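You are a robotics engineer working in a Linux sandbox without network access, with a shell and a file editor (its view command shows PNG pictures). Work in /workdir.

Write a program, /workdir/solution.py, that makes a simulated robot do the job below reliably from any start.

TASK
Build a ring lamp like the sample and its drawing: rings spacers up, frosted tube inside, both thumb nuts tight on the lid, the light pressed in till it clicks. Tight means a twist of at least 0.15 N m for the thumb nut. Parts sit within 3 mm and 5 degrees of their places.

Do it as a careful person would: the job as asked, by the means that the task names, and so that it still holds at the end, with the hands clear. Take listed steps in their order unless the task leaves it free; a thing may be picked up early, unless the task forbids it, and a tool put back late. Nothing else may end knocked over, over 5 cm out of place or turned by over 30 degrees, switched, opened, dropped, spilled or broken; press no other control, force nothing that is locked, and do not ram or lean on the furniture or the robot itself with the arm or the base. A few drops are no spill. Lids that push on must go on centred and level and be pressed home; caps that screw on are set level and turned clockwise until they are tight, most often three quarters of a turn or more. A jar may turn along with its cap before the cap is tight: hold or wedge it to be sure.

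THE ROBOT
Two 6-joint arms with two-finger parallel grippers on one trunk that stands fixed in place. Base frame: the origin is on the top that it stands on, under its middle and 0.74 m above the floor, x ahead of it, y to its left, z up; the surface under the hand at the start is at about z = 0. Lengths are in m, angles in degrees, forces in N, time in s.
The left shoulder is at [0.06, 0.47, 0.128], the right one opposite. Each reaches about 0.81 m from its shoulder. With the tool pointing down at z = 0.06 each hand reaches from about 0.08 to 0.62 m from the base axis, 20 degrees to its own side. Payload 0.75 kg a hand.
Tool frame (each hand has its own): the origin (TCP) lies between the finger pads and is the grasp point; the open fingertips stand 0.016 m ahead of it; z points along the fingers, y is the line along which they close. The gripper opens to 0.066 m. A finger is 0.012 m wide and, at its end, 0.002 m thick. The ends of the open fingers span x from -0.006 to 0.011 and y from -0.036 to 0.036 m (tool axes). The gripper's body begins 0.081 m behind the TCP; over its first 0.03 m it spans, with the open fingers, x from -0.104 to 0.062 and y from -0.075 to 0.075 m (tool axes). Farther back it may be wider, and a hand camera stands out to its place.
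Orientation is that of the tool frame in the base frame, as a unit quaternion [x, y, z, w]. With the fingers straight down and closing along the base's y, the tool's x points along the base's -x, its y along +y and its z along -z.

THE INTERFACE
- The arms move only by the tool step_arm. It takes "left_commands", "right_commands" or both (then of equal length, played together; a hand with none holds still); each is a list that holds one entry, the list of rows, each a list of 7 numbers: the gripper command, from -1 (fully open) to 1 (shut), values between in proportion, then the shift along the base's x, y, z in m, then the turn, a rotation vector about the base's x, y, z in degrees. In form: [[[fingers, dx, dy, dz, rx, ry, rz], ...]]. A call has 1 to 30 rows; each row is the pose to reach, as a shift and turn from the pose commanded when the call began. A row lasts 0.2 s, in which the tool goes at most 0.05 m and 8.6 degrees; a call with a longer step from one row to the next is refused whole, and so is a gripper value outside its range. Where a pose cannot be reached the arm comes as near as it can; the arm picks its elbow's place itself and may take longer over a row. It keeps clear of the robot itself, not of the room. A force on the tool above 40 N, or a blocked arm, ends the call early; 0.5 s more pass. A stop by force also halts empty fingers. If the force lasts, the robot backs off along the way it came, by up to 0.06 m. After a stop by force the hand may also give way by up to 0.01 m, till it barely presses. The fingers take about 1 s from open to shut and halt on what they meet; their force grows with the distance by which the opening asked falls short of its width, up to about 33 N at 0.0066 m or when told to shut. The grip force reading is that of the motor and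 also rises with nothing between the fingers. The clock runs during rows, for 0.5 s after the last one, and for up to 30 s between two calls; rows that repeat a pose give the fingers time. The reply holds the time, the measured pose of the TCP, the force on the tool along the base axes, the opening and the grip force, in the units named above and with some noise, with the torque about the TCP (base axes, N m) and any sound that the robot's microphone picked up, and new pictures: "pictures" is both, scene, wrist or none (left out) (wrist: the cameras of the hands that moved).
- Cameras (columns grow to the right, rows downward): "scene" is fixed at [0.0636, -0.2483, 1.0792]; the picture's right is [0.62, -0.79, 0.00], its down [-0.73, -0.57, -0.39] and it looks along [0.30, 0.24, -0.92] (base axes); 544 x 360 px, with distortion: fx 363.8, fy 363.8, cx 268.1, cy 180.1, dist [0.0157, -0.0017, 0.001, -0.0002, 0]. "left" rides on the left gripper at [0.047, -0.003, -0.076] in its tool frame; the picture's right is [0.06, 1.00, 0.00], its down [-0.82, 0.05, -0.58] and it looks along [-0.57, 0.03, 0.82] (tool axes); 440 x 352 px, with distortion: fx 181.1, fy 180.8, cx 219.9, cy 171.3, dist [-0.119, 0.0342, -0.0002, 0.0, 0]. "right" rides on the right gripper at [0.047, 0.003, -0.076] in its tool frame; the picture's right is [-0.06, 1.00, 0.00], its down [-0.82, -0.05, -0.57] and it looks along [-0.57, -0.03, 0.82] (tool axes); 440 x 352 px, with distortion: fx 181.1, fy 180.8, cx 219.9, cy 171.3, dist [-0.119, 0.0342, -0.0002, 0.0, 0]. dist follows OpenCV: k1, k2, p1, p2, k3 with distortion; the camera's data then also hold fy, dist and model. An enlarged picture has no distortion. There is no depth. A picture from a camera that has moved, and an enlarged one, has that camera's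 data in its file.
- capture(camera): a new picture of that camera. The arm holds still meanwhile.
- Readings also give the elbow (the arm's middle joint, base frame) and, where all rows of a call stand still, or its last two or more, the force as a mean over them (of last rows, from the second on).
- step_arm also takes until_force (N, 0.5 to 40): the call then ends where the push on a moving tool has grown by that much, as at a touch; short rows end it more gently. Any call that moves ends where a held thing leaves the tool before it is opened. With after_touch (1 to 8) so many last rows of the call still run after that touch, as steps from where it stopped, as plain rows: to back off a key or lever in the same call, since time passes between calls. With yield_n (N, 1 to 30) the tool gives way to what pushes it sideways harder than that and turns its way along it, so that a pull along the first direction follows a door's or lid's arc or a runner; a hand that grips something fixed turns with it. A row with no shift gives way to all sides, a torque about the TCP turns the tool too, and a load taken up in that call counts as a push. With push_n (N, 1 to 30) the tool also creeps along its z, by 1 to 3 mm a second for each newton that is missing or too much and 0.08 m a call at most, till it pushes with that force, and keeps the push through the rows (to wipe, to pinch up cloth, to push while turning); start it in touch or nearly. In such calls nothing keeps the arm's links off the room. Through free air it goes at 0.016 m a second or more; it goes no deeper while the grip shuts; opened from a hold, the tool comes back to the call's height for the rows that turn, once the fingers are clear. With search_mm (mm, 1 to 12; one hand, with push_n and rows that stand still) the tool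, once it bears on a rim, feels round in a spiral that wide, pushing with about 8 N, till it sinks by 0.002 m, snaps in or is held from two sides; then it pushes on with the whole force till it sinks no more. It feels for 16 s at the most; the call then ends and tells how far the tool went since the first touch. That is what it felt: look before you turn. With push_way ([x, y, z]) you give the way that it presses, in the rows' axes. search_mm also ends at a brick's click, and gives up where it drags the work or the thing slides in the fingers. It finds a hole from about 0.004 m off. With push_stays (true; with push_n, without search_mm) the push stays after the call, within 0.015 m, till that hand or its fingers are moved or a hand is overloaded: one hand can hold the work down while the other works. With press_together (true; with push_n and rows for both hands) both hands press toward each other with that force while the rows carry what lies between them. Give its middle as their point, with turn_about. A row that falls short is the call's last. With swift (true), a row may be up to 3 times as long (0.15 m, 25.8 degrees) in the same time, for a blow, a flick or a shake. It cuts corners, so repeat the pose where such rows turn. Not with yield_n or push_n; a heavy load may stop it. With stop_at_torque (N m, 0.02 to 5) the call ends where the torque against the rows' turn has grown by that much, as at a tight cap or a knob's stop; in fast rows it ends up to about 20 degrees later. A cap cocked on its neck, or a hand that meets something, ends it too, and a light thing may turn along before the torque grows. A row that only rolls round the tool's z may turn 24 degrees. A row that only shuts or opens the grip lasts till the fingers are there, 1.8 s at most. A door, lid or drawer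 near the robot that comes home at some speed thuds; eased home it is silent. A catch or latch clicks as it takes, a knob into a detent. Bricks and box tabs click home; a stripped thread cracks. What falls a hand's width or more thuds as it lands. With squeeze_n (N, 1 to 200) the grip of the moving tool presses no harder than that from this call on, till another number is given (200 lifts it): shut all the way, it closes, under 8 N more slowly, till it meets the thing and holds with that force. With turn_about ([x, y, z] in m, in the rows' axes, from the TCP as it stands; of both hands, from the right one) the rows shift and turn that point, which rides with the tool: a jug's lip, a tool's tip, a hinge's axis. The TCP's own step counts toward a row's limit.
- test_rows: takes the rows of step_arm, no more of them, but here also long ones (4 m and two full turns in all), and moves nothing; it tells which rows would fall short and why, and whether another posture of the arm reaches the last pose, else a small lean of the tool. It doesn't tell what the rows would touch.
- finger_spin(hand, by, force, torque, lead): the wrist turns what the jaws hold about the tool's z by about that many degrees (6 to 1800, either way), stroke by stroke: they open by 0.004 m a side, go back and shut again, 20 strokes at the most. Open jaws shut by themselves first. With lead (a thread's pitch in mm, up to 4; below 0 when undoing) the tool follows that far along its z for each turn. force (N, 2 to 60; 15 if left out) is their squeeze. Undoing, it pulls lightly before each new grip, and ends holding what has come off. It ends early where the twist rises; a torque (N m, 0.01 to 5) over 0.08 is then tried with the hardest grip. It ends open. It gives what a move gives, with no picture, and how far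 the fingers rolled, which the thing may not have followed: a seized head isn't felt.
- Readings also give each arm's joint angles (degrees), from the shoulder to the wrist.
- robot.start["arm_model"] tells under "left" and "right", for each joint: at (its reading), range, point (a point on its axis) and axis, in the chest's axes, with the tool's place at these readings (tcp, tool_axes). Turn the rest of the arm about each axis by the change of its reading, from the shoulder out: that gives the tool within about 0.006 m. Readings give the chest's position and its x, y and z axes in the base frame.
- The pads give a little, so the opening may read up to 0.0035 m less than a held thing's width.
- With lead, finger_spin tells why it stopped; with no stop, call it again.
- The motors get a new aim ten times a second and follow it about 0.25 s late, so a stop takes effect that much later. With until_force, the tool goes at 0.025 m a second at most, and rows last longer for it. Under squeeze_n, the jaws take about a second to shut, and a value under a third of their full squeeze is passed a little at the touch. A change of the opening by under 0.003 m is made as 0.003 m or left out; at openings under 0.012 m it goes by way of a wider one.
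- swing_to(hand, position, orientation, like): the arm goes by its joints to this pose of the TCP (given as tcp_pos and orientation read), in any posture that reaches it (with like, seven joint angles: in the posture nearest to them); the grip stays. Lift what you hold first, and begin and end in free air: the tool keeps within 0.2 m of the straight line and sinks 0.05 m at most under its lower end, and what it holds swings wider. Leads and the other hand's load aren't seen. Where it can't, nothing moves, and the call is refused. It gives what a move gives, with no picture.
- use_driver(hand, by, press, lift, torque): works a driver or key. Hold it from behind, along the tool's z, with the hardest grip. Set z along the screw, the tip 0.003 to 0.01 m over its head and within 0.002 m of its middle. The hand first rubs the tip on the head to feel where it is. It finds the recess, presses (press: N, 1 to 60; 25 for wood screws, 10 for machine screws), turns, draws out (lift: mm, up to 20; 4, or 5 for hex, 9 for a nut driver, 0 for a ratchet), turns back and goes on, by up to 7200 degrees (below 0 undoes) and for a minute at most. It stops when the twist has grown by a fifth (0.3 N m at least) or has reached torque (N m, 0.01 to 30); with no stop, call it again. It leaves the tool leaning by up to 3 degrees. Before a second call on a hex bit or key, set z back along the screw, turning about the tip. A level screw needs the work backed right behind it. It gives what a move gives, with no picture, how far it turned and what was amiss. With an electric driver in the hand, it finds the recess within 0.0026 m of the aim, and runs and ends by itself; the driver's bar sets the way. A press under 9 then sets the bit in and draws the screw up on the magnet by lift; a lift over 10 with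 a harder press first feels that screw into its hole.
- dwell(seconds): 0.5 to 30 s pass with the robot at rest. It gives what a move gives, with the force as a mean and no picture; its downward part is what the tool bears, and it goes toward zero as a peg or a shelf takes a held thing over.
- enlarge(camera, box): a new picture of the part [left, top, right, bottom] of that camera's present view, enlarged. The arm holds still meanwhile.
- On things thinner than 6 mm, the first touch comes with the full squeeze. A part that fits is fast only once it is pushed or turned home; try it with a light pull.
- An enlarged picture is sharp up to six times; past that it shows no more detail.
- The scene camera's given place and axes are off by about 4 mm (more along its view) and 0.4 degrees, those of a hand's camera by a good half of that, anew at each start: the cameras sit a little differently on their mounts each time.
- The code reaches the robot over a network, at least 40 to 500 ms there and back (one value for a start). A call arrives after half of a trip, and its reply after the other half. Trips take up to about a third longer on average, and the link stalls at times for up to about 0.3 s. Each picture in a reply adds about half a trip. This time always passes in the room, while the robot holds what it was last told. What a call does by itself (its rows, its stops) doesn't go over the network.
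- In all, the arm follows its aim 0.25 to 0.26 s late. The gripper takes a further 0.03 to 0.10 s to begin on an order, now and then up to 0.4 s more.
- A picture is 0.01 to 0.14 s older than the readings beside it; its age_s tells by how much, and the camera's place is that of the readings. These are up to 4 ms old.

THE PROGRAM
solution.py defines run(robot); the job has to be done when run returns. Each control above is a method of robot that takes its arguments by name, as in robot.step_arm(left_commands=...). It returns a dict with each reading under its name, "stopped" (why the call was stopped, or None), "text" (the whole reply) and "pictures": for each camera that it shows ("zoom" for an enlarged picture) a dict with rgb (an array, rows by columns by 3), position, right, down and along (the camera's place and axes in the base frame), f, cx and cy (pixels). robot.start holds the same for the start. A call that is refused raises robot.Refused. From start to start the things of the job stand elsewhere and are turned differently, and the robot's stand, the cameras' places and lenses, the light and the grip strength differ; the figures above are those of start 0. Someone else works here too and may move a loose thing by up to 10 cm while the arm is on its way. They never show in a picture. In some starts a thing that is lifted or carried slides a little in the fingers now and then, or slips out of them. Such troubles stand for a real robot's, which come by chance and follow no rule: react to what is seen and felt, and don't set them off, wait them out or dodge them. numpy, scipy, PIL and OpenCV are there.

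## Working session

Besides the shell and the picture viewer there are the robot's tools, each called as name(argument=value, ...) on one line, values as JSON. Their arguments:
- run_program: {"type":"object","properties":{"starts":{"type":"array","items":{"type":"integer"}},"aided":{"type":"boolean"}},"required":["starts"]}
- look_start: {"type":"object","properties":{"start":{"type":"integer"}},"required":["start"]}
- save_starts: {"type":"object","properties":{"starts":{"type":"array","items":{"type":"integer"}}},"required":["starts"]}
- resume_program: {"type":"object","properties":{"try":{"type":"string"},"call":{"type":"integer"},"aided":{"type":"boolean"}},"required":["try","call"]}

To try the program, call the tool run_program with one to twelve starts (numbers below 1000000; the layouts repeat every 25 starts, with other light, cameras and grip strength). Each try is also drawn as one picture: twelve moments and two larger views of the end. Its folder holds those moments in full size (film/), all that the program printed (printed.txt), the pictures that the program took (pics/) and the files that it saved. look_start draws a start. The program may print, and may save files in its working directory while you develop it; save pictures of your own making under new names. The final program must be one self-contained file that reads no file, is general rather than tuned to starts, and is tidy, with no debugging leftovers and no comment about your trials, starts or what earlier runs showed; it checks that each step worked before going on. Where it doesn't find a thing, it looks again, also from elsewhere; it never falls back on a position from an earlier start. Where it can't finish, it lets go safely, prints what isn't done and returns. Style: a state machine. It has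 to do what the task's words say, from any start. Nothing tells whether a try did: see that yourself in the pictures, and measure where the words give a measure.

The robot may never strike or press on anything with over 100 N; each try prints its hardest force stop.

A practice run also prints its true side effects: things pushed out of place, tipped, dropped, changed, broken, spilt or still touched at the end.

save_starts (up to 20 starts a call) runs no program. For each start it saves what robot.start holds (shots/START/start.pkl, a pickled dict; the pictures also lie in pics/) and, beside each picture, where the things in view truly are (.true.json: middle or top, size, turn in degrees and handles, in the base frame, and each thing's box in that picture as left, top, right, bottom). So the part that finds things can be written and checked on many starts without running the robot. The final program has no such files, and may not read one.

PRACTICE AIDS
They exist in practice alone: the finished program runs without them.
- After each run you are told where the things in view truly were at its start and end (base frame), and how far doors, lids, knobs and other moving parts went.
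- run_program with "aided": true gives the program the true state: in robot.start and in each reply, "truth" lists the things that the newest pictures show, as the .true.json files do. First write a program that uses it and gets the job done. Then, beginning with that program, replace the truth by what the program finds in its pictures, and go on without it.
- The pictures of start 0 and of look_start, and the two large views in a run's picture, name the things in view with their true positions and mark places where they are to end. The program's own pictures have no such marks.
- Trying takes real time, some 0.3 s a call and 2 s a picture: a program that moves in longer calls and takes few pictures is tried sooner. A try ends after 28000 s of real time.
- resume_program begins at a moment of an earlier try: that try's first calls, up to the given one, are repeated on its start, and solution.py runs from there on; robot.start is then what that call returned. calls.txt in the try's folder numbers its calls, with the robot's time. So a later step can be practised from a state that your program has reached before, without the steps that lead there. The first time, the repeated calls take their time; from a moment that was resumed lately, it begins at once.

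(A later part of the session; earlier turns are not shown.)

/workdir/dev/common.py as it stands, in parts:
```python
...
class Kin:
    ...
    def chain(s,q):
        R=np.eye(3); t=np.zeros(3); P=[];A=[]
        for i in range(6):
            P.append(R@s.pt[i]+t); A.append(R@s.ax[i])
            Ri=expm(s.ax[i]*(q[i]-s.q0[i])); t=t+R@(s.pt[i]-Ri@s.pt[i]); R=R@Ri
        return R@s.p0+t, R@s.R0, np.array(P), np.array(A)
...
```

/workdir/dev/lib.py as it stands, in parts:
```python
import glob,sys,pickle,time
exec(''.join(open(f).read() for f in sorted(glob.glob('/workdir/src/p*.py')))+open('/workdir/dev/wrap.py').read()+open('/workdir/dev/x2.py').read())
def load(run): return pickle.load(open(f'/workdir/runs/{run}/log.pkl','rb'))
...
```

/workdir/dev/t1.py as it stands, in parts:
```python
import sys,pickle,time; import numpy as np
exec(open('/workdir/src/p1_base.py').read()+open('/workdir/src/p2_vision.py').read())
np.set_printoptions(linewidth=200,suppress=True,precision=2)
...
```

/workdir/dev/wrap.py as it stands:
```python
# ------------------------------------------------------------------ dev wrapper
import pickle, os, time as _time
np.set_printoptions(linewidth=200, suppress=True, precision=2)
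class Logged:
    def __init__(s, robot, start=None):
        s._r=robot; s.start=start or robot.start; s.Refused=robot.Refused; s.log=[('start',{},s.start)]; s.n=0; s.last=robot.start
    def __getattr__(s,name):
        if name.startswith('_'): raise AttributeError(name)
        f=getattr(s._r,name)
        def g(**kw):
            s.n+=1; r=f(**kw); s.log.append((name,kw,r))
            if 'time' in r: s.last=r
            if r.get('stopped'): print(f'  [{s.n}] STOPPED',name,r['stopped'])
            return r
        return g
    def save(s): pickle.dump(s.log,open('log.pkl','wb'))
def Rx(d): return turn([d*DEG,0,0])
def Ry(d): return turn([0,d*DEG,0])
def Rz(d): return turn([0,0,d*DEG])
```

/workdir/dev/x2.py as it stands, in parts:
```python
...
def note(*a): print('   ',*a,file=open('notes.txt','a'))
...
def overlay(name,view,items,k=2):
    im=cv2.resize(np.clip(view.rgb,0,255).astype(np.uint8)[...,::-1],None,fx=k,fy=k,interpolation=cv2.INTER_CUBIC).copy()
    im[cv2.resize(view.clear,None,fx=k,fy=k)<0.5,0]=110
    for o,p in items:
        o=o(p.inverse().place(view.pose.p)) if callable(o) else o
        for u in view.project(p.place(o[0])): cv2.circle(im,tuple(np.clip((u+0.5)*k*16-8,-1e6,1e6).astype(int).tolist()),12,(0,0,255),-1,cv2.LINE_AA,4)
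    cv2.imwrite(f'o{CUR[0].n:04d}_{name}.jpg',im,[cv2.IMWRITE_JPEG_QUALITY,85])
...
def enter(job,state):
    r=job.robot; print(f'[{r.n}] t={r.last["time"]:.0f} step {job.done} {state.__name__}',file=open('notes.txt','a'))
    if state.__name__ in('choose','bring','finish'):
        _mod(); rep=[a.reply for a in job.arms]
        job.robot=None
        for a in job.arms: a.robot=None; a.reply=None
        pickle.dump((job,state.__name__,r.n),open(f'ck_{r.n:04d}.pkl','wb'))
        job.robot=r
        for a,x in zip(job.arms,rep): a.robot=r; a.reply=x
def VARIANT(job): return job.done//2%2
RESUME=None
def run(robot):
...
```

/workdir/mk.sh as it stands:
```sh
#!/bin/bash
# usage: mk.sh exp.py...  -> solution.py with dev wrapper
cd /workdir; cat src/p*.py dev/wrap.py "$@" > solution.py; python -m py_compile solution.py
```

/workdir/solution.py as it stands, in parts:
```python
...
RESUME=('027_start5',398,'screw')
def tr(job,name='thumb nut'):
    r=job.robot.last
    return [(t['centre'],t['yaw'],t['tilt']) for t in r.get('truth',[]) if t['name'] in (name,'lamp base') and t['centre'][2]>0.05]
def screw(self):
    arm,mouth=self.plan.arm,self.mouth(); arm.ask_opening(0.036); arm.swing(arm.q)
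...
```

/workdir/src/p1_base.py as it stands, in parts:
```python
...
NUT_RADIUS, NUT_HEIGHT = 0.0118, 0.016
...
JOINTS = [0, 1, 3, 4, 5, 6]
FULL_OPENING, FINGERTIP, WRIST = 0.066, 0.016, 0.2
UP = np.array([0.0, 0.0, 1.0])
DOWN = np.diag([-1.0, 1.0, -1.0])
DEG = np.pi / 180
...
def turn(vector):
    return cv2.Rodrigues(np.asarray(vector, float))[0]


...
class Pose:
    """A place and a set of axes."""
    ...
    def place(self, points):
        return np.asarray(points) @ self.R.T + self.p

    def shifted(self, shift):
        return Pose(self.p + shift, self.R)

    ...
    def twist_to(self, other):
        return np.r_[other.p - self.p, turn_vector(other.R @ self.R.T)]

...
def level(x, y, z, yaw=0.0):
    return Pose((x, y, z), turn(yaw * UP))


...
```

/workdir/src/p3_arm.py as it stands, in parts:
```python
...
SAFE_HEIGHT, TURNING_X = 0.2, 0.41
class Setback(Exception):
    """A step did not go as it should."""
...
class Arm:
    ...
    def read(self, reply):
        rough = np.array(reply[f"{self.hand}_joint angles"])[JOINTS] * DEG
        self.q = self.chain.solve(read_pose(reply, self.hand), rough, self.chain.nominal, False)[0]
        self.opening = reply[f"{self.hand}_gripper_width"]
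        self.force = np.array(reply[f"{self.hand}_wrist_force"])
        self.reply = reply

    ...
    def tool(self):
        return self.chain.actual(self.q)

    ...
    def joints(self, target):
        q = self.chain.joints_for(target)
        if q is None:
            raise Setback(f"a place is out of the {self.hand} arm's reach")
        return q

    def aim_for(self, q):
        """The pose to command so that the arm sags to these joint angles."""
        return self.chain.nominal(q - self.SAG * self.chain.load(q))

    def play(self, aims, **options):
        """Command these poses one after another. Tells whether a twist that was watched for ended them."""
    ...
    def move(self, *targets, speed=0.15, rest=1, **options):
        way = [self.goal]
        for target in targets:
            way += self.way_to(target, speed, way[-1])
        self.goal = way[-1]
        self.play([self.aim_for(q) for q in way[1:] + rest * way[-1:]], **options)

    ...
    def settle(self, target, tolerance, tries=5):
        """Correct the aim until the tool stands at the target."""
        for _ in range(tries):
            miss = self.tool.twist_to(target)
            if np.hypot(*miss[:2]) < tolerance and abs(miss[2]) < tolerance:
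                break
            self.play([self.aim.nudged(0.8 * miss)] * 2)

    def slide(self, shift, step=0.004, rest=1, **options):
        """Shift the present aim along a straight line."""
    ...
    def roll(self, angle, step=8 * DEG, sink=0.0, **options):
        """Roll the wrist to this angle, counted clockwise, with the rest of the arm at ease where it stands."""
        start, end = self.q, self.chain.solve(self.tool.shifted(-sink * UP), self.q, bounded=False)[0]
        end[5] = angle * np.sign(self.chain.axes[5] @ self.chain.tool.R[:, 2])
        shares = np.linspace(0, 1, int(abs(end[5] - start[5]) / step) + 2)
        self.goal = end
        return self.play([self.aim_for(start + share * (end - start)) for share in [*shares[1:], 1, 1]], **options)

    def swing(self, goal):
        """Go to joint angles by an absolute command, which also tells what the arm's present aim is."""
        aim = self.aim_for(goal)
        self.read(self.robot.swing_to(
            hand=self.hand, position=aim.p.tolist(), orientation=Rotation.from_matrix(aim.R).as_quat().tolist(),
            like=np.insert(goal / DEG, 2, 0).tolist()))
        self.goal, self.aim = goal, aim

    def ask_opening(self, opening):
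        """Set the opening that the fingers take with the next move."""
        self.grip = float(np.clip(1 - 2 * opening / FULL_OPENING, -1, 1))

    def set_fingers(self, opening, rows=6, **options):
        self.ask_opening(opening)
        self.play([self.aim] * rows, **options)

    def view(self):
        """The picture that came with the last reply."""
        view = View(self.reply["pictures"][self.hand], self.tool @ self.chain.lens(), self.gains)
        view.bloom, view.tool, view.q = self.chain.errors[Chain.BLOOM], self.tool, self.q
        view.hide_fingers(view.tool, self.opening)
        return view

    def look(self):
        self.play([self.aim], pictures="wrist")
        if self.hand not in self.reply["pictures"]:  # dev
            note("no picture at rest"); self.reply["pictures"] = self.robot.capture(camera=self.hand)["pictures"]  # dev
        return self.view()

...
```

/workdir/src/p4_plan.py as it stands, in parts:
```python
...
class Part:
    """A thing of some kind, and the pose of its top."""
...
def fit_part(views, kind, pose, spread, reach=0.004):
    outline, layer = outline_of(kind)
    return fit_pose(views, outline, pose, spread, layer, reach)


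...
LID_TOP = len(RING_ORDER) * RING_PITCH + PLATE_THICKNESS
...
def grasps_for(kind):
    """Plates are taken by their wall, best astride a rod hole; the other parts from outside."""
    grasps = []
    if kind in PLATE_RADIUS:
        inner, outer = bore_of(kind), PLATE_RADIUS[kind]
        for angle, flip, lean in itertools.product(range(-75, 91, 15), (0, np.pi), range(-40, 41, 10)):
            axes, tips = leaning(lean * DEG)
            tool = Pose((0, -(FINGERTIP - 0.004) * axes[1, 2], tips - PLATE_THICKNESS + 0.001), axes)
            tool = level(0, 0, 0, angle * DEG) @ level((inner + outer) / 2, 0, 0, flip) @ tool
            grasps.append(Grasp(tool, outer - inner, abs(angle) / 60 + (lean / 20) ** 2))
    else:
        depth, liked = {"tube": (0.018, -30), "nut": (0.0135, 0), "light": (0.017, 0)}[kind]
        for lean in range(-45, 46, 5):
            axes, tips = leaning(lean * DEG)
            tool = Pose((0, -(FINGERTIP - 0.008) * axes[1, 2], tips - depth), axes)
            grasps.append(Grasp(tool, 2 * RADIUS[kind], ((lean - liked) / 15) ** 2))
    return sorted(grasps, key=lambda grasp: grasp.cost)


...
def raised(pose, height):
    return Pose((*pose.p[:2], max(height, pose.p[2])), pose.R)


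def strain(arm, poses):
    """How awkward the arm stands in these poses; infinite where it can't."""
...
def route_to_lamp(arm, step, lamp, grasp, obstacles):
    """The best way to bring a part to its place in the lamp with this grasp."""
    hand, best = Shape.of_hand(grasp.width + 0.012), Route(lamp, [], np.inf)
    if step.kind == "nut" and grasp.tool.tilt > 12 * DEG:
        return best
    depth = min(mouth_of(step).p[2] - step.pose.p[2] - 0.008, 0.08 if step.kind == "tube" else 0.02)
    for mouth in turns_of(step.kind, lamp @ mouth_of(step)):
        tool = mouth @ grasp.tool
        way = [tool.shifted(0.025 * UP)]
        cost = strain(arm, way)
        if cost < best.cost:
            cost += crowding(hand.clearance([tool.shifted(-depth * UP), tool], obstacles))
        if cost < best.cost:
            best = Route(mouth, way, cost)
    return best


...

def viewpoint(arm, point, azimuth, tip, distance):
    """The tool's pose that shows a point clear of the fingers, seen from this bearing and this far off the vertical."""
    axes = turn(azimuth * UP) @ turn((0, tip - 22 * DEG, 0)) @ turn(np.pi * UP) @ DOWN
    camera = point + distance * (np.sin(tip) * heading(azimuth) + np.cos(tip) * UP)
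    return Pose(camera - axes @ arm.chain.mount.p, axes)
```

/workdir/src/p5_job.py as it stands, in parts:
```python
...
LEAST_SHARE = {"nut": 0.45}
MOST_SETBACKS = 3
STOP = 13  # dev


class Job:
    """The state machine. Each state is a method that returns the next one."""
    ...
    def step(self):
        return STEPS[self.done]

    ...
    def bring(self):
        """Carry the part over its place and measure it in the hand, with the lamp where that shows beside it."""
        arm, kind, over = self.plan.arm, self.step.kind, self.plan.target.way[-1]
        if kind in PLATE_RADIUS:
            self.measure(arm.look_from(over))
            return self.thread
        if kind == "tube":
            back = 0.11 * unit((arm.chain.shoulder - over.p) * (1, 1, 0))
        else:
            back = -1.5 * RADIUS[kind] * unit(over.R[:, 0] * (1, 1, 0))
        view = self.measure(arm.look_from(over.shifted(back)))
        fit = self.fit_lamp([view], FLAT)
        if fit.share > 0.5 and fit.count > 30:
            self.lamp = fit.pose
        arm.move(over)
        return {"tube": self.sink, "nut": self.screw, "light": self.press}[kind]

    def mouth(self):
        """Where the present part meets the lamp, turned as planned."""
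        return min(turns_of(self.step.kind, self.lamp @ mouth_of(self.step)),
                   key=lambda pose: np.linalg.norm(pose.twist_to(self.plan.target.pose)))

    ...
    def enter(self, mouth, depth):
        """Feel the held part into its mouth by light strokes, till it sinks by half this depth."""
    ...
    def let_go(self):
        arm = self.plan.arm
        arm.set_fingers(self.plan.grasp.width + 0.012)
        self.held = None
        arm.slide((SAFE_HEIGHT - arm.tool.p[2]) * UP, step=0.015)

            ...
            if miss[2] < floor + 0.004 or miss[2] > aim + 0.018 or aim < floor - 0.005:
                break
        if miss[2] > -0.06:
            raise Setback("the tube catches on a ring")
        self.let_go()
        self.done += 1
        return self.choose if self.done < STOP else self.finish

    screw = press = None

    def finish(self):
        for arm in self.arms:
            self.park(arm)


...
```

```bash
cd /workdir && python - <<'E'
s=open('/workdir/src/p4_plan.py').read()
s=s.replace('''    if step.kind == "nut" and grasp.tool.tilt > 12 * DEG:
        return best
''','')
s=s.replace('''def viewpoint(arm, point, azimuth, tip, distance):''','''def upright_over(arm, point, contact):
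    """The most upright pose within easy reach that brings a point of the tool to a point of the room."""
    bearing = np.arctan2(*(point - arm.chain.shoulder)[1::-1])
    axes = [turn(bearing * UP) @ turn((0, -lean * DEG, 0)) @ DOWN for lean in range(0, 30, 2)]
    poses = [Pose(point - R @ contact, R) for R in axes]
    return min(poses, key=lambda pose: strain(arm, [pose.shifted(0.03 * UP)]) + pose.tilt / (8 * DEG))


def viewpoint(arm, point, azimuth, tip, distance):''')
open('/workdir/src/p4_plan.py','w').write(s)
s=open('/workdir/src/p5_job.py').read()
s=s.replace('''"nut": self.screw, "light": self.press}[kind]''','''"nut": self.set_on, "light": self.set_on}[kind]''')
s=s.replace('''    screw = press = None
''','''    def set_on(self):
        """Set a nut on the tip of its rod, or the light into the lid."""
        self.enter(self.mouth(), 0.005)
        self.let_go()
        return self.screw if self.step.kind == "nut" else self.press

    def twist(self, nut, span, squeeze, torque, step):
        """One stroke on a nut, whose pose is kept up to date. Tells whether the twist rose to this torque."""
        arm, lid = self.plan.arm, self.lamp.p[2] + LID_TOP
        arm.roll(-span / 2, pictures="wrist")
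        fit = fit_part([arm.view()], "nut", nut.pose, [0.01, 0.01, 0.0015, 1e-6, 1e-6, 1e-6])
        note("nut", (self.lamp @ self.step.pose).twist_to(fit.pose)[:3] * 1e3, round(fit.share, 2), tr(self))  # dev
        overlay(f"nut{self.done}", arm.view(), [(nut_outline, fit.pose)])  # dev
        if fit.share < LEAST_SHARE["nut"]:
            raise Setback("the nut is not seen on its rod")
        nut.pose = fit.pose
        arm.settle(Pose((*nut.pose.p[:2], lid + 0.011) - arm.tool.R @ NUT_GRIP, arm.tool.R), 0.001, 4)
        note("   centred", (arm.tool.place(NUT_GRIP) - (*nut.pose.p[:2], lid + 0.011)) * 1e3, arm.q / DEG)  # dev
        arm.ask_opening(0)
        arm.play([arm.aim_for(arm.q)] * 5, squeeze_n=squeeze)
        gripped = abs(arm.opening - 2 * NUT_RADIUS) < 0.004
        risen = gripped and arm.roll(span / 2, step, 0.001, stop_at_torque=torque)
        note("   twist", torque, risen, round(arm.q[5] / DEG), arm.opening, (arm.tool.place(NUT_GRIP) - (*nut.pose.p[:2], lid + 0.011)) * 1e3)  # dev
        arm.set_fingers(NUT_OPENING, 4)
        nut.pose = level(*arm.tool.place(NUT_GRIP)[:2], nut.pose.p[2])
        return risen

    def screw(self):
        """Run the nut down its rod with a light grip, and tighten it with the hardest."""
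        arm, seat = self.plan.arm, self.lamp @ self.step.pose
        nut = Part("nut", seat.shifted(0.004 * UP))
        pose = upright_over(arm, seat.p - 0.005 * UP, NUT_GRIP)
        note("lean", pose.tilt / DEG)  # dev
        arm.ask_opening(NUT_OPENING)
        arm.move(pose.shifted(0.03 * UP))
        arm.settle(pose.shifted(0.03 * UP), 0.002, 3)
        arm.slide((pose.p[2] + 0.003 - arm.tool.p[2]) * UP)
        seated = any(self.twist(nut, 280 * DEG, 15, 0.06, 8 * DEG) for _ in range(12))
        tight = seated and any(self.twist(nut, 40 * DEG, 200, TIGHT, 3 * DEG) for _ in range(4))
        arm.roll(0, pictures="wrist"); note(tr(self))  # dev
        arm.slide((SAFE_HEIGHT - arm.tool.p[2]) * UP, step=0.015)
        arm.swing(arm.goal)
        if not tight:
            raise Setback("the nut does not come tight")
        self.lamp = self.lamp.shifted((nut.pose.p - seat.p) * (1, 1, 0))
        self.done += 1
        return self.choose

    def press(self):
        """Press the light home with two fingertips beside its spot."""
        arm, seat = self.plan.arm, self.lamp @ self.step.pose
        pose = upright_over(arm, seat.p + 0.02 * UP, np.array([PAD_MIDDLE, 0, FINGERTIP]))
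        arm.ask_opening(0.02)
        arm.move(pose.shifted(0.01 * UP))
        arm.settle(pose, 0.001)
        arm.look(); note(tr(self, "lamp light"))  # dev
        arm.play([arm.aim] * 25, push_n=28, push_way=[0, 0, -1], pictures="wrist")
        note((arm.tool.place((PAD_MIDDLE, 0, FINGERTIP)) - seat.p) * 1e3, arm.force, tr(self, "lamp light"), arm.reply["text"].split("chest axes")[1][50:])  # dev
        arm.goal = arm.q
        arm.slide(0.04 * UP, step=0.01)
        arm.swing(arm.joints(raised(pose, SAFE_HEIGHT + 0.01)))
        self.done += 1
        return self.choose
''')
s=s.replace("MOST_SETBACKS = 3\n","MOST_SETBACKS = 3\nNUT_GRIP, NUT_OPENING, TIGHT = np.array([0.001, 0, 0.0085]), 0.038, 0.25\n")
open('/workdir/src/p5_job.py','w').write(s)
s=open('/workdir/src/p1_base.py').read()
s=s.replace("FULL_OPENING, FINGERTIP, WRIST = 0.066, 0.016, 0.2","FULL_OPENING, FINGERTIP, PAD_MIDDLE, WRIST = 0.066, 0.016, 0.0025, 0.2")
open('/workdir/src/p1_base.py','w').write(s)
s=open('/workdir/src/p4_plan.py').read()
s=s.replace("""            tool = Pose((0, -(FINGERTIP - 0.008) * axes[1, 2], tips - depth), axes)
""","""            tool = Pose((0, -(axes @ (PAD_MIDDLE, 0, FINGERTIP - 0.008))[1], tips - depth), axes)
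""")
open('/workdir/src/p4_plan.py','w').write(s)
s=open('/workdir/dev/x2.py').read()
s=s.replace("def VARIANT(job): return job.done//2%2\n",'''def tr(job,name='thumb nut'):
    r=job.robot.last
    return [(t['centre'],t['yaw'],t['tilt']) for t in r.get('truth',[]) if t['name'] in (name,'lamp base') and t['centre'][2]>0.05]
''').replace("('choose','bring','finish')","('choose','bring','finish','screw','press')")
open('/workdir/dev/x2.py','w').write(s)
E
cat > dev/r.py <<'E'
RESUME=('027_start5',398,'again')
def again(self):
    self.let_go(); return self.screw
Job.again=again
E
./mk.sh dev/x2.py dev/r.py
```

```text
(no output)
```

resume_program(try="027_start5", call=398, aided=true)

```text
start 5: the program ran to its end; ended at 1620 s after 72 calls; force stops 0; side effects: none; picture: runs/033_start5/film.png
truly, at the start (base frame, m): lamp base middle [0.345, 0.033, 0.078], turned -87.0 degrees; frosted tube middle [0.323, -0.328, 0.055], turned -110.0 degrees; lamp lid middle [0.229, 0.497, 0.005], turned 14.0 degrees; small lamp ring middle [0.179, -0.105, 0.007], turned -37.0 degrees; medium lamp ring middle [0.25, 0.33, 0.007], turned -127.0 degrees; large lamp ring middle [0.424, -0.157, 0.007], turned -79.0 degrees; widest lamp ring middle [0.43, 0.2, 0.007], turned -20.0 degrees; widest lamp ring middle [0.188, -0.295, 0.007], turned -84.0 degrees; large lamp ring middle [0.458, 0.369, 0.007], turned -43.0 degrees; medium lamp ring middle [0.533, -0.331, 0.007], turned -116.0 degrees; small lamp ring middle [0.276, 0.19, 0.007], turned -173.0 degrees; thumb nut middle [0.197, 0.057, 0.008], turned -117.0 degrees; thumb nut middle [0.242, 0.025, 0.008], turned -87.0 degrees; lamp light middle [0.477, -0.044, 0.018], turned -89.0 degrees
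truly, at the end (base frame, m): lamp base middle [0.346, 0.047, 0.078], turned -70.0 degrees; frosted tube middle [0.345, 0.047, 0.081], turned -159.0 degrees; lamp lid middle [0.345, 0.047, 0.142], turned 110.0 degrees; medium lamp ring middle [0.346, 0.046, 0.047], turned -71.0 degrees; large lamp ring middle [0.346, 0.046, 0.103], turned -71.0 degrees; widest lamp ring middle [0.347, 0.046, 0.075], turned -71.0 degrees; widest lamp ring middle [0.347, 0.047, 0.089], turned 109.0 degrees; large lamp ring middle [0.347, 0.046, 0.061], turned -70.0 degrees; medium lamp ring middle [0.347, 0.046, 0.117], turned -71.0 degrees; small lamp ring middle [0.346, 0.046, 0.033], turned -70.0 degrees; thumb nut middle [0.334, 0.08, 0.155], turned -41.0 degrees; thumb nut middle [0.242, 0.025, 0.008], turned -87.0 degrees; lamp light middle [0.477, -0.044, 0.018], turned -89.0 degrees; large engraved plate middle [0.195, -0.78, 0.064], turned -90.0 degrees; large drilled plate middle [0.327, -0.78, 0.057], turned -90.0 degrees
  [470] STOPPED step_arm stopped in row 18 (left hand): the held thing left the tool; the commanded pose is now the measured one
Setback: the left arm stopped: stopped in row 18 (left hand): the held thing left the tool; the commanded pose is now the measured one
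cpu 1
```

```bash
cd /workdir && grep -v '^ *$' $(ls -d runs/03* | tail -1)/notes.txt | grep -v -e ' stop ' | cut -c1-170
```

```text
[398] t=1392 step 10 again
[400] t=1396 step 10 screw
    lean 0.0
    nut [0.49 0.36 4.21] 0.75 [([0.345, 0.033, 0.078], -87.0, 0), ([0.343, 0.069, 0.16], -124.0, 0)]
       centred [-0.62 -0.33 -0.78] [ 54.99  27.2   63.19  -1.37  89.53 139.76]
       twist 0.06 False -140 0.0216 [-1.29  0.96 -0.99]
    nut [0.05 1.07 4.12] 0.69 [([0.346, 0.035, 0.078], -85.0, 0), ([0.343, 0.071, 0.16], -39.0, 0)]
       centred [-0.97  0.43 -0.78] [ 54.97  26.71  63.99  -1.38  89.1  139.75]
       twist 0.06 False -140 0.0215 [-0.35  0.96 -1.67]
    nut [-0.04  2.41  3.18] 0.72 [([0.346, 0.036, 0.078], -84.0, 0), ([0.342, 0.071, 0.159], 51.0, 0)]
       centred [-0.52 -0.62 -0.69] [ 55.03  26.44  64.42  -1.65  88.63 139.75]
       twist 0.06 False -140 0.0216 [ 0.4  -0.52 -1.06]
    nut [-0.1   2.93  1.76] 0.67 [([0.346, 0.036, 0.078], -84.0, 0), ([0.342, 0.071, 0.158], 141.0, 0)]
       centred [-0.43 -1.1  -0.87] [ 55.    26.13  64.96  -1.58  88.05 139.72]
       twist 0.06 False -140 0.0216 [ 0.17 -0.99 -1.34]
    nut [0.08 2.39 1.97] 0.65 [([0.346, 0.036, 0.078], -84.0, 0), ([0.342, 0.071, 0.157], -129.0, 0)]
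       centred [-0.2  -0.8   2.86] [ 54.94  25.92  64.59  -1.51  88.27 139.82]
       twist 0.06 False -140 0.0216 [ 0.7  -0.67  1.57]
    nut [-0.16  2.18  1.15] 0.65 [([0.346, 0.036, 0.078], -84.0, 0), ([0.342, 0.071, 0.157], -40.0, 0)]
       centred [-0.75  0.09  0.26] [ 54.97  25.69  65.46  -1.51  87.63 139.78]
       twist 0.06 False -140 0.0216 [ 0.48  0.   -1.62]
    nut [-0.12  2.01  0.95] 0.69 [([0.346, 0.036, 0.078], -84.0, 0), ([0.342, 0.072, 0.156], 50.0, 0)]
       centred [-0.13 -0.06 -0.54] [ 55.    25.57  65.82  -1.67  87.07 139.82]
       twist 0.06 False -140 0.0216 [ 0.38 -0.16 -1.41]
    nut [-0.21  2.28  0.06] 0.6 [([0.346, 0.036, 0.078], -84.0, 0), ([0.342, 0.072, 0.155], 140.0, 0)]
       centred [ 0.02 -0.69 -1.73] [ 55.05  25.27  66.54  -1.73  86.19 139.73]
    SETBACK the left arm stopped: stopped in row 18 (left hand): the held thing left the tool; the commanded pose is now the measured one
```

```bash
cd /workdir; ls; wc -l src/*.py dev/*.py; cat mk.sh; cat src/p1_base.py
```

```text
__pycache__
dev
mk.sh
out
pics
runs
shots
solution.py
src
start0
   204 src/p1_base.py
   461 src/p2_vision.py
   158 src/p3_arm.py
   258 src/p4_plan.py
   450 src/p5_job.py
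     9 dev/a2.py
    11 dev/a3.py
    24 dev/a4.py
    13 dev/a5.py
    13 dev/a6.py
    11 dev/a7.py
    30 dev/a8.py
    55 dev/ba.py
    13 dev/col.py
    66 dev/common.py
    43 dev/design.py
    19 dev/e1.py
    25 dev/e10.py
    32 dev/e2.py
    14 dev/e3.py
    16 dev/e4.py
    28 dev/e5.py
    15 dev/e6.py
    19 dev/e7.py
    23 dev/e8.py
    30 dev/e9.py
    26 dev/fit1.py
    39 dev/fit2.py
    28 dev/fit3.py
    15 dev/fm.py
    10 dev/fric.py
    12 dev/layouts.py
    14 dev/lib.py
    17 dev/m1.py
    23 dev/m2.py
    11 dev/m3.py
    15 dev/m4.py
    12 dev/mont.py
    12 dev/moved.py
     4 dev/r.py
    14 dev/slips.py
    10 dev/survey.py
    24 dev/t1.py
     9 dev/t2.py
    19 dev/tb.py
     9 dev/tc.py
    15 dev/tc2.py
    28 dev/tp.py
    11 dev/u1.py
    52 dev/u10.py
    10 dev/u2.py
    13 dev/u3.py
    16 dev/u4.py
    13 dev/u5.py
    27 dev/u6.py
    21 dev/u7.py
    25 dev/u8.py
    43 dev/u9.py
    17 dev/v1.py
    23 dev/v2.py
    25 dev/v3.py
    13 dev/v4.py
     6 dev/v5.py
    79 dev/vis0.py
    19 dev/wrap.py
    66 dev/x1.py
    37 dev/x2.py
  2922 total
#!/bin/bash
# usage: mk.sh exp.py...  -> solution.py with dev wrapper
cd /workdir; cat src/p*.py dev/wrap.py "$@" > solution.py; python -m py_compile solution.py
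"""Builds the ring lamp: eight rings, the tube, the lid, two thumb nuts and the light.

The hands lie degrees away from where their motors read them, so the program
first learns each arm's errors from the rings on the mat. After that every
part is found, picked up, measured in the hand and set in place by sight.
Lengths are in metres; angles are in radians unless a name says otherwise.
"""
import itertools
from dataclasses import dataclass

import cv2
import numpy as np
from scipy import ndimage
from scipy.linalg import block_diag
from scipy.spatial import ConvexHull
from scipy.spatial.transform import Rotation

# The parts.
RING_RADIUS = {"small": 0.04685, "medium": 0.05382, "large": 0.0608, "widest": 0.0678}
PLATE_RADIUS = {**RING_RADIUS, "lid": 0.04685}
RING_ORDER = ["small", "medium", "large", "widest", "widest", "large", "medium", "small"]
RING_BORE, LID_BORE = 0.02585, 0.01375
PLATE_THICKNESS, RING_PITCH = 0.009, 0.014
HOLE_RADIUS, ROD_RADIUS, ROD_OFFSET = 0.0033, 0.003, 0.036
BASE_RADIUS, BASE_TOP, ROD_TOP = 0.05585, 0.026, 0.156
TUBE_RADIUS, TUBE_BORE, TUBE_LENGTH = 0.0239, 0.0215, 0.110
NUT_RADIUS, NUT_HEIGHT = 0.0118, 0.016
LIGHT_RADIUS, LIGHT_SPOT, LIGHT_HEAD, LIGHT_HEIGHT = 0.018, 0.007, 0.020, 0.036
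RADIUS = {**PLATE_RADIUS, "base": BASE_RADIUS, "tube": TUBE_RADIUS, "nut": NUT_RADIUS, "light": LIGHT_RADIUS}
HEIGHT = {**dict.fromkeys(PLATE_RADIUS, PLATE_THICKNESS),
          "base": BASE_TOP, "tube": TUBE_LENGTH, "nut": NUT_HEIGHT, "light": LIGHT_HEIGHT}

# The robot.
HANDS = ("left", "right")
JOINTS = [0, 1, 3, 4, 5, 6]
FULL_OPENING, FINGERTIP, PAD_MIDDLE, WRIST = 0.066, 0.016, 0.0025, 0.2
UP = np.array([0.0, 0.0, 1.0])
DOWN = np.diag([-1.0, 1.0, -1.0])
DEG = np.pi / 180


# ------------------------------------------------------------------ geometry

def turn(vector):
    return cv2.Rodrigues(np.asarray(vector, float))[0]


def turn_vector(matrix):
    return Rotation.from_matrix(matrix).as_rotvec()


def cross(a, b):
    return a[..., [1, 2, 0]] * b[..., [2, 0, 1]] - a[..., [2, 0, 1]] * b[..., [1, 2, 0]]


def unit(vectors):
    return vectors / (np.linalg.norm(vectors, axis=-1, keepdims=True) + 1e-12)


def heading(angle):
    return np.array([np.cos(angle), np.sin(angle), 0.0])


class Pose:
    """A place and a set of axes."""

    def __init__(self, p=(0, 0, 0), R=None):
        self.p = np.array(p, float)
        self.R = np.eye(3) if R is None else R

    def __matmul__(self, other):
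        return Pose(self.p + self.R @ other.p, self.R @ other.R)

    def inverse(self):
        return Pose(-self.R.T @ self.p, self.R.T)

    def place(self, points):
        return np.asarray(points) @ self.R.T + self.p

    def shifted(self, shift):
        return Pose(self.p + shift, self.R)

    def nudged(self, twist):
        return Pose(self.p + twist[:3], turn(twist[3:6]) @ self.R)

    def twist_to(self, other):
        return np.r_[other.p - self.p, turn_vector(other.R @ self.R.T)]

    @property
    def yaw(self):
        return np.arctan2(self.R[1, 0], self.R[0, 0])

    @property
    def tilt(self):
        return np.arccos(np.clip(abs(self.R[2, 2]), 0, 1))


def level(x, y, z, yaw=0.0):
    return Pose((x, y, z), turn(yaw * UP))


def apart(a, b):
    """The level distance between two points."""
    return np.hypot(a[0] - b[0], a[1] - b[1])


# ---------------------------------------------------------------- kinematics

class Chain:
    """One arm's kinematics: as its motors read it, and as it really stands."""

    OFFSET, GAIN, FLEX = slice(0, 6), slice(6, 12), slice(12, 18)
    FOOT, MOUNT, BLOOM = slice(18, 24), slice(24, 30), 30
    SPREAD = np.r_[np.array([2, 1, 1, 4, 2, 4]) * DEG, np.full(6, 0.002),
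                   np.array([0.01, 0.03, 0.12, 0.3, 0.3, 0.3]) * DEG,
                   0.005, 0.005, 0.002, 0.5 * DEG, 0.5 * DEG, 0.01 * DEG,
                   np.full(3, 0.0025), np.full(3, 0.3 * DEG), 0.5]
    MARGINS = np.array([(3, -3), (3, -3), (20, -3), (3, -3), (3, -3), (3, -3)]) * DEG
    LINK_MASS = np.array([0.8, 0.32, 0.41, 0.115, 0.6])

    def __init__(self, start, hand):
        model, chest = start["arm_model"][hand], np.array(start["chest position"])
        self.home = np.array(model["at"])[JOINTS] * DEG
        self.limits = np.array(model["range"])[JOINTS] * DEG
        self.points = np.array(model["point"])[JOINTS] + chest
        self.axes = unit(np.array(model["axis"])[JOINTS])
        self.tool = Pose(model["tcp"] + chest,
                         Rotation.from_matrix(np.transpose(model["tool_axes"])).as_matrix())
        picture = start["pictures"][hand]
        axes = Rotation.from_matrix(np.transpose([picture["right"], picture["down"], picture["along"]]))
        self.mount = read_pose(start, hand).inverse() @ Pose(picture["position"], axes.as_matrix())
        self.shoulder = self.points[1]
        self.errors = np.zeros(len(self.SPREAD))

    def frames(self, q):
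        """The tool's pose, and a point on each joint's axis with its direction."""
        R, t = np.eye(3), np.zeros(3)
        points, axes = np.empty((6, 3)), np.empty((6, 3))
        for i in range(6):
            points[i], axes[i] = R @ self.points[i] + t, R @ self.axes[i]
            R = R @ turn(self.axes[i] * (q[i] - self.home[i]))
            t = points[i] - R @ self.points[i]
        return Pose(t, R) @ self.tool, points, axes

    def nominal(self, q):
        return self.frames(q)[0]

    def jacobian(self, q):
        tool, points, axes = self.frames(q)
        return np.vstack([cross(axes, tool.p - points).T, axes.T])

    def load(self, q):
        """The torque of the arm's own weight on each joint."""
        tool, at, axes = self.frames(q)
        centres = np.array([0.3 * at[1] + 0.7 * at[2], 0.65 * at[2] + 0.35 * at[4],
                            0.18 * at[2] + 0.82 * at[4], tool.place((0, 0, -0.154)),
                            tool.place((-0.022, 0, -0.105))])
        levers = cross(centres[None] - at[:, None], -9.81 * UP)
        carried = np.triu(np.ones((6, 6)))[:, 1:] * self.LINK_MASS
        return np.einsum("jk,jkd,jd->j", carried, levers, axes)

    def actual(self, q, errors=None, load=None):
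        e = self.errors if errors is None else errors
        load = self.load(q) if load is None else load
        tool = self.nominal(q + e[self.OFFSET] + e[self.GAIN] * (q - self.home) + e[self.FLEX] * load)
        return Pose(self.shoulder).nudged(e[self.FOOT]) @ tool.shifted(-self.shoulder)

    def lens(self, errors=None):
        """The hand camera's real pose on the tool."""
        return self.mount.nudged((self.errors if errors is None else errors)[self.MOUNT])

    def solve(self, target, seed, forward=None, bounded=True):
        """Joint angles that bring the tool to the target or near it, and how far off it stays."""
        forward = forward or self.actual
        weight = np.array([1, 1, 1, 0.2, 0.2, 0.2])
        low, high = (self.limits + bounded * self.MARGINS).T
        q = np.array(seed, float)
        for _ in range(25):
            miss = forward(q).twist_to(target) * weight
            if np.linalg.norm(miss) < 1e-5:
                break
            J = self.jacobian(q) * weight[:, None]
            step = np.linalg.solve(J.T @ J + 1e-6 * np.eye(6), J.T @ miss)
            q = np.clip(q + step * min(1, 0.5 / np.abs(step).max()), low, high)
        return q, np.linalg.norm(miss)

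    def first_guess(self, target):
        """Rough elbow-up joint angles for a pose of the tool."""
        wrist = target.place((0, 0, -WRIST)) - self.shoulder
        q = np.array([self.axes[0][2] * np.arctan2(wrist[1], wrist[0]), 0, 1.4, 0, 1.6, 0])
        tool, _, axes = self.frames(q)
        q[5] = np.arctan2(axes[5] @ cross(tool.R[:, 1], target.R[:, 1]), tool.R[:, 1] @ target.R[:, 1])
        return q

    def joints_for(self, target):
        """The elbow-up joint angles for a target, or None where it is out of reach."""
        if not 0.2 < np.linalg.norm(target.place((0, 0, -WRIST)) - self.shoulder) < 0.61:
            return None
        q, miss = self.solve(target, self.first_guess(target))
        return q if miss < 1e-4 else None


def read_pose(reply, hand):
    return Pose(reply[f"{hand}_tcp_pos"], Rotation.from_quat(reply[f"{hand}_orientation"]).as_matrix())
```

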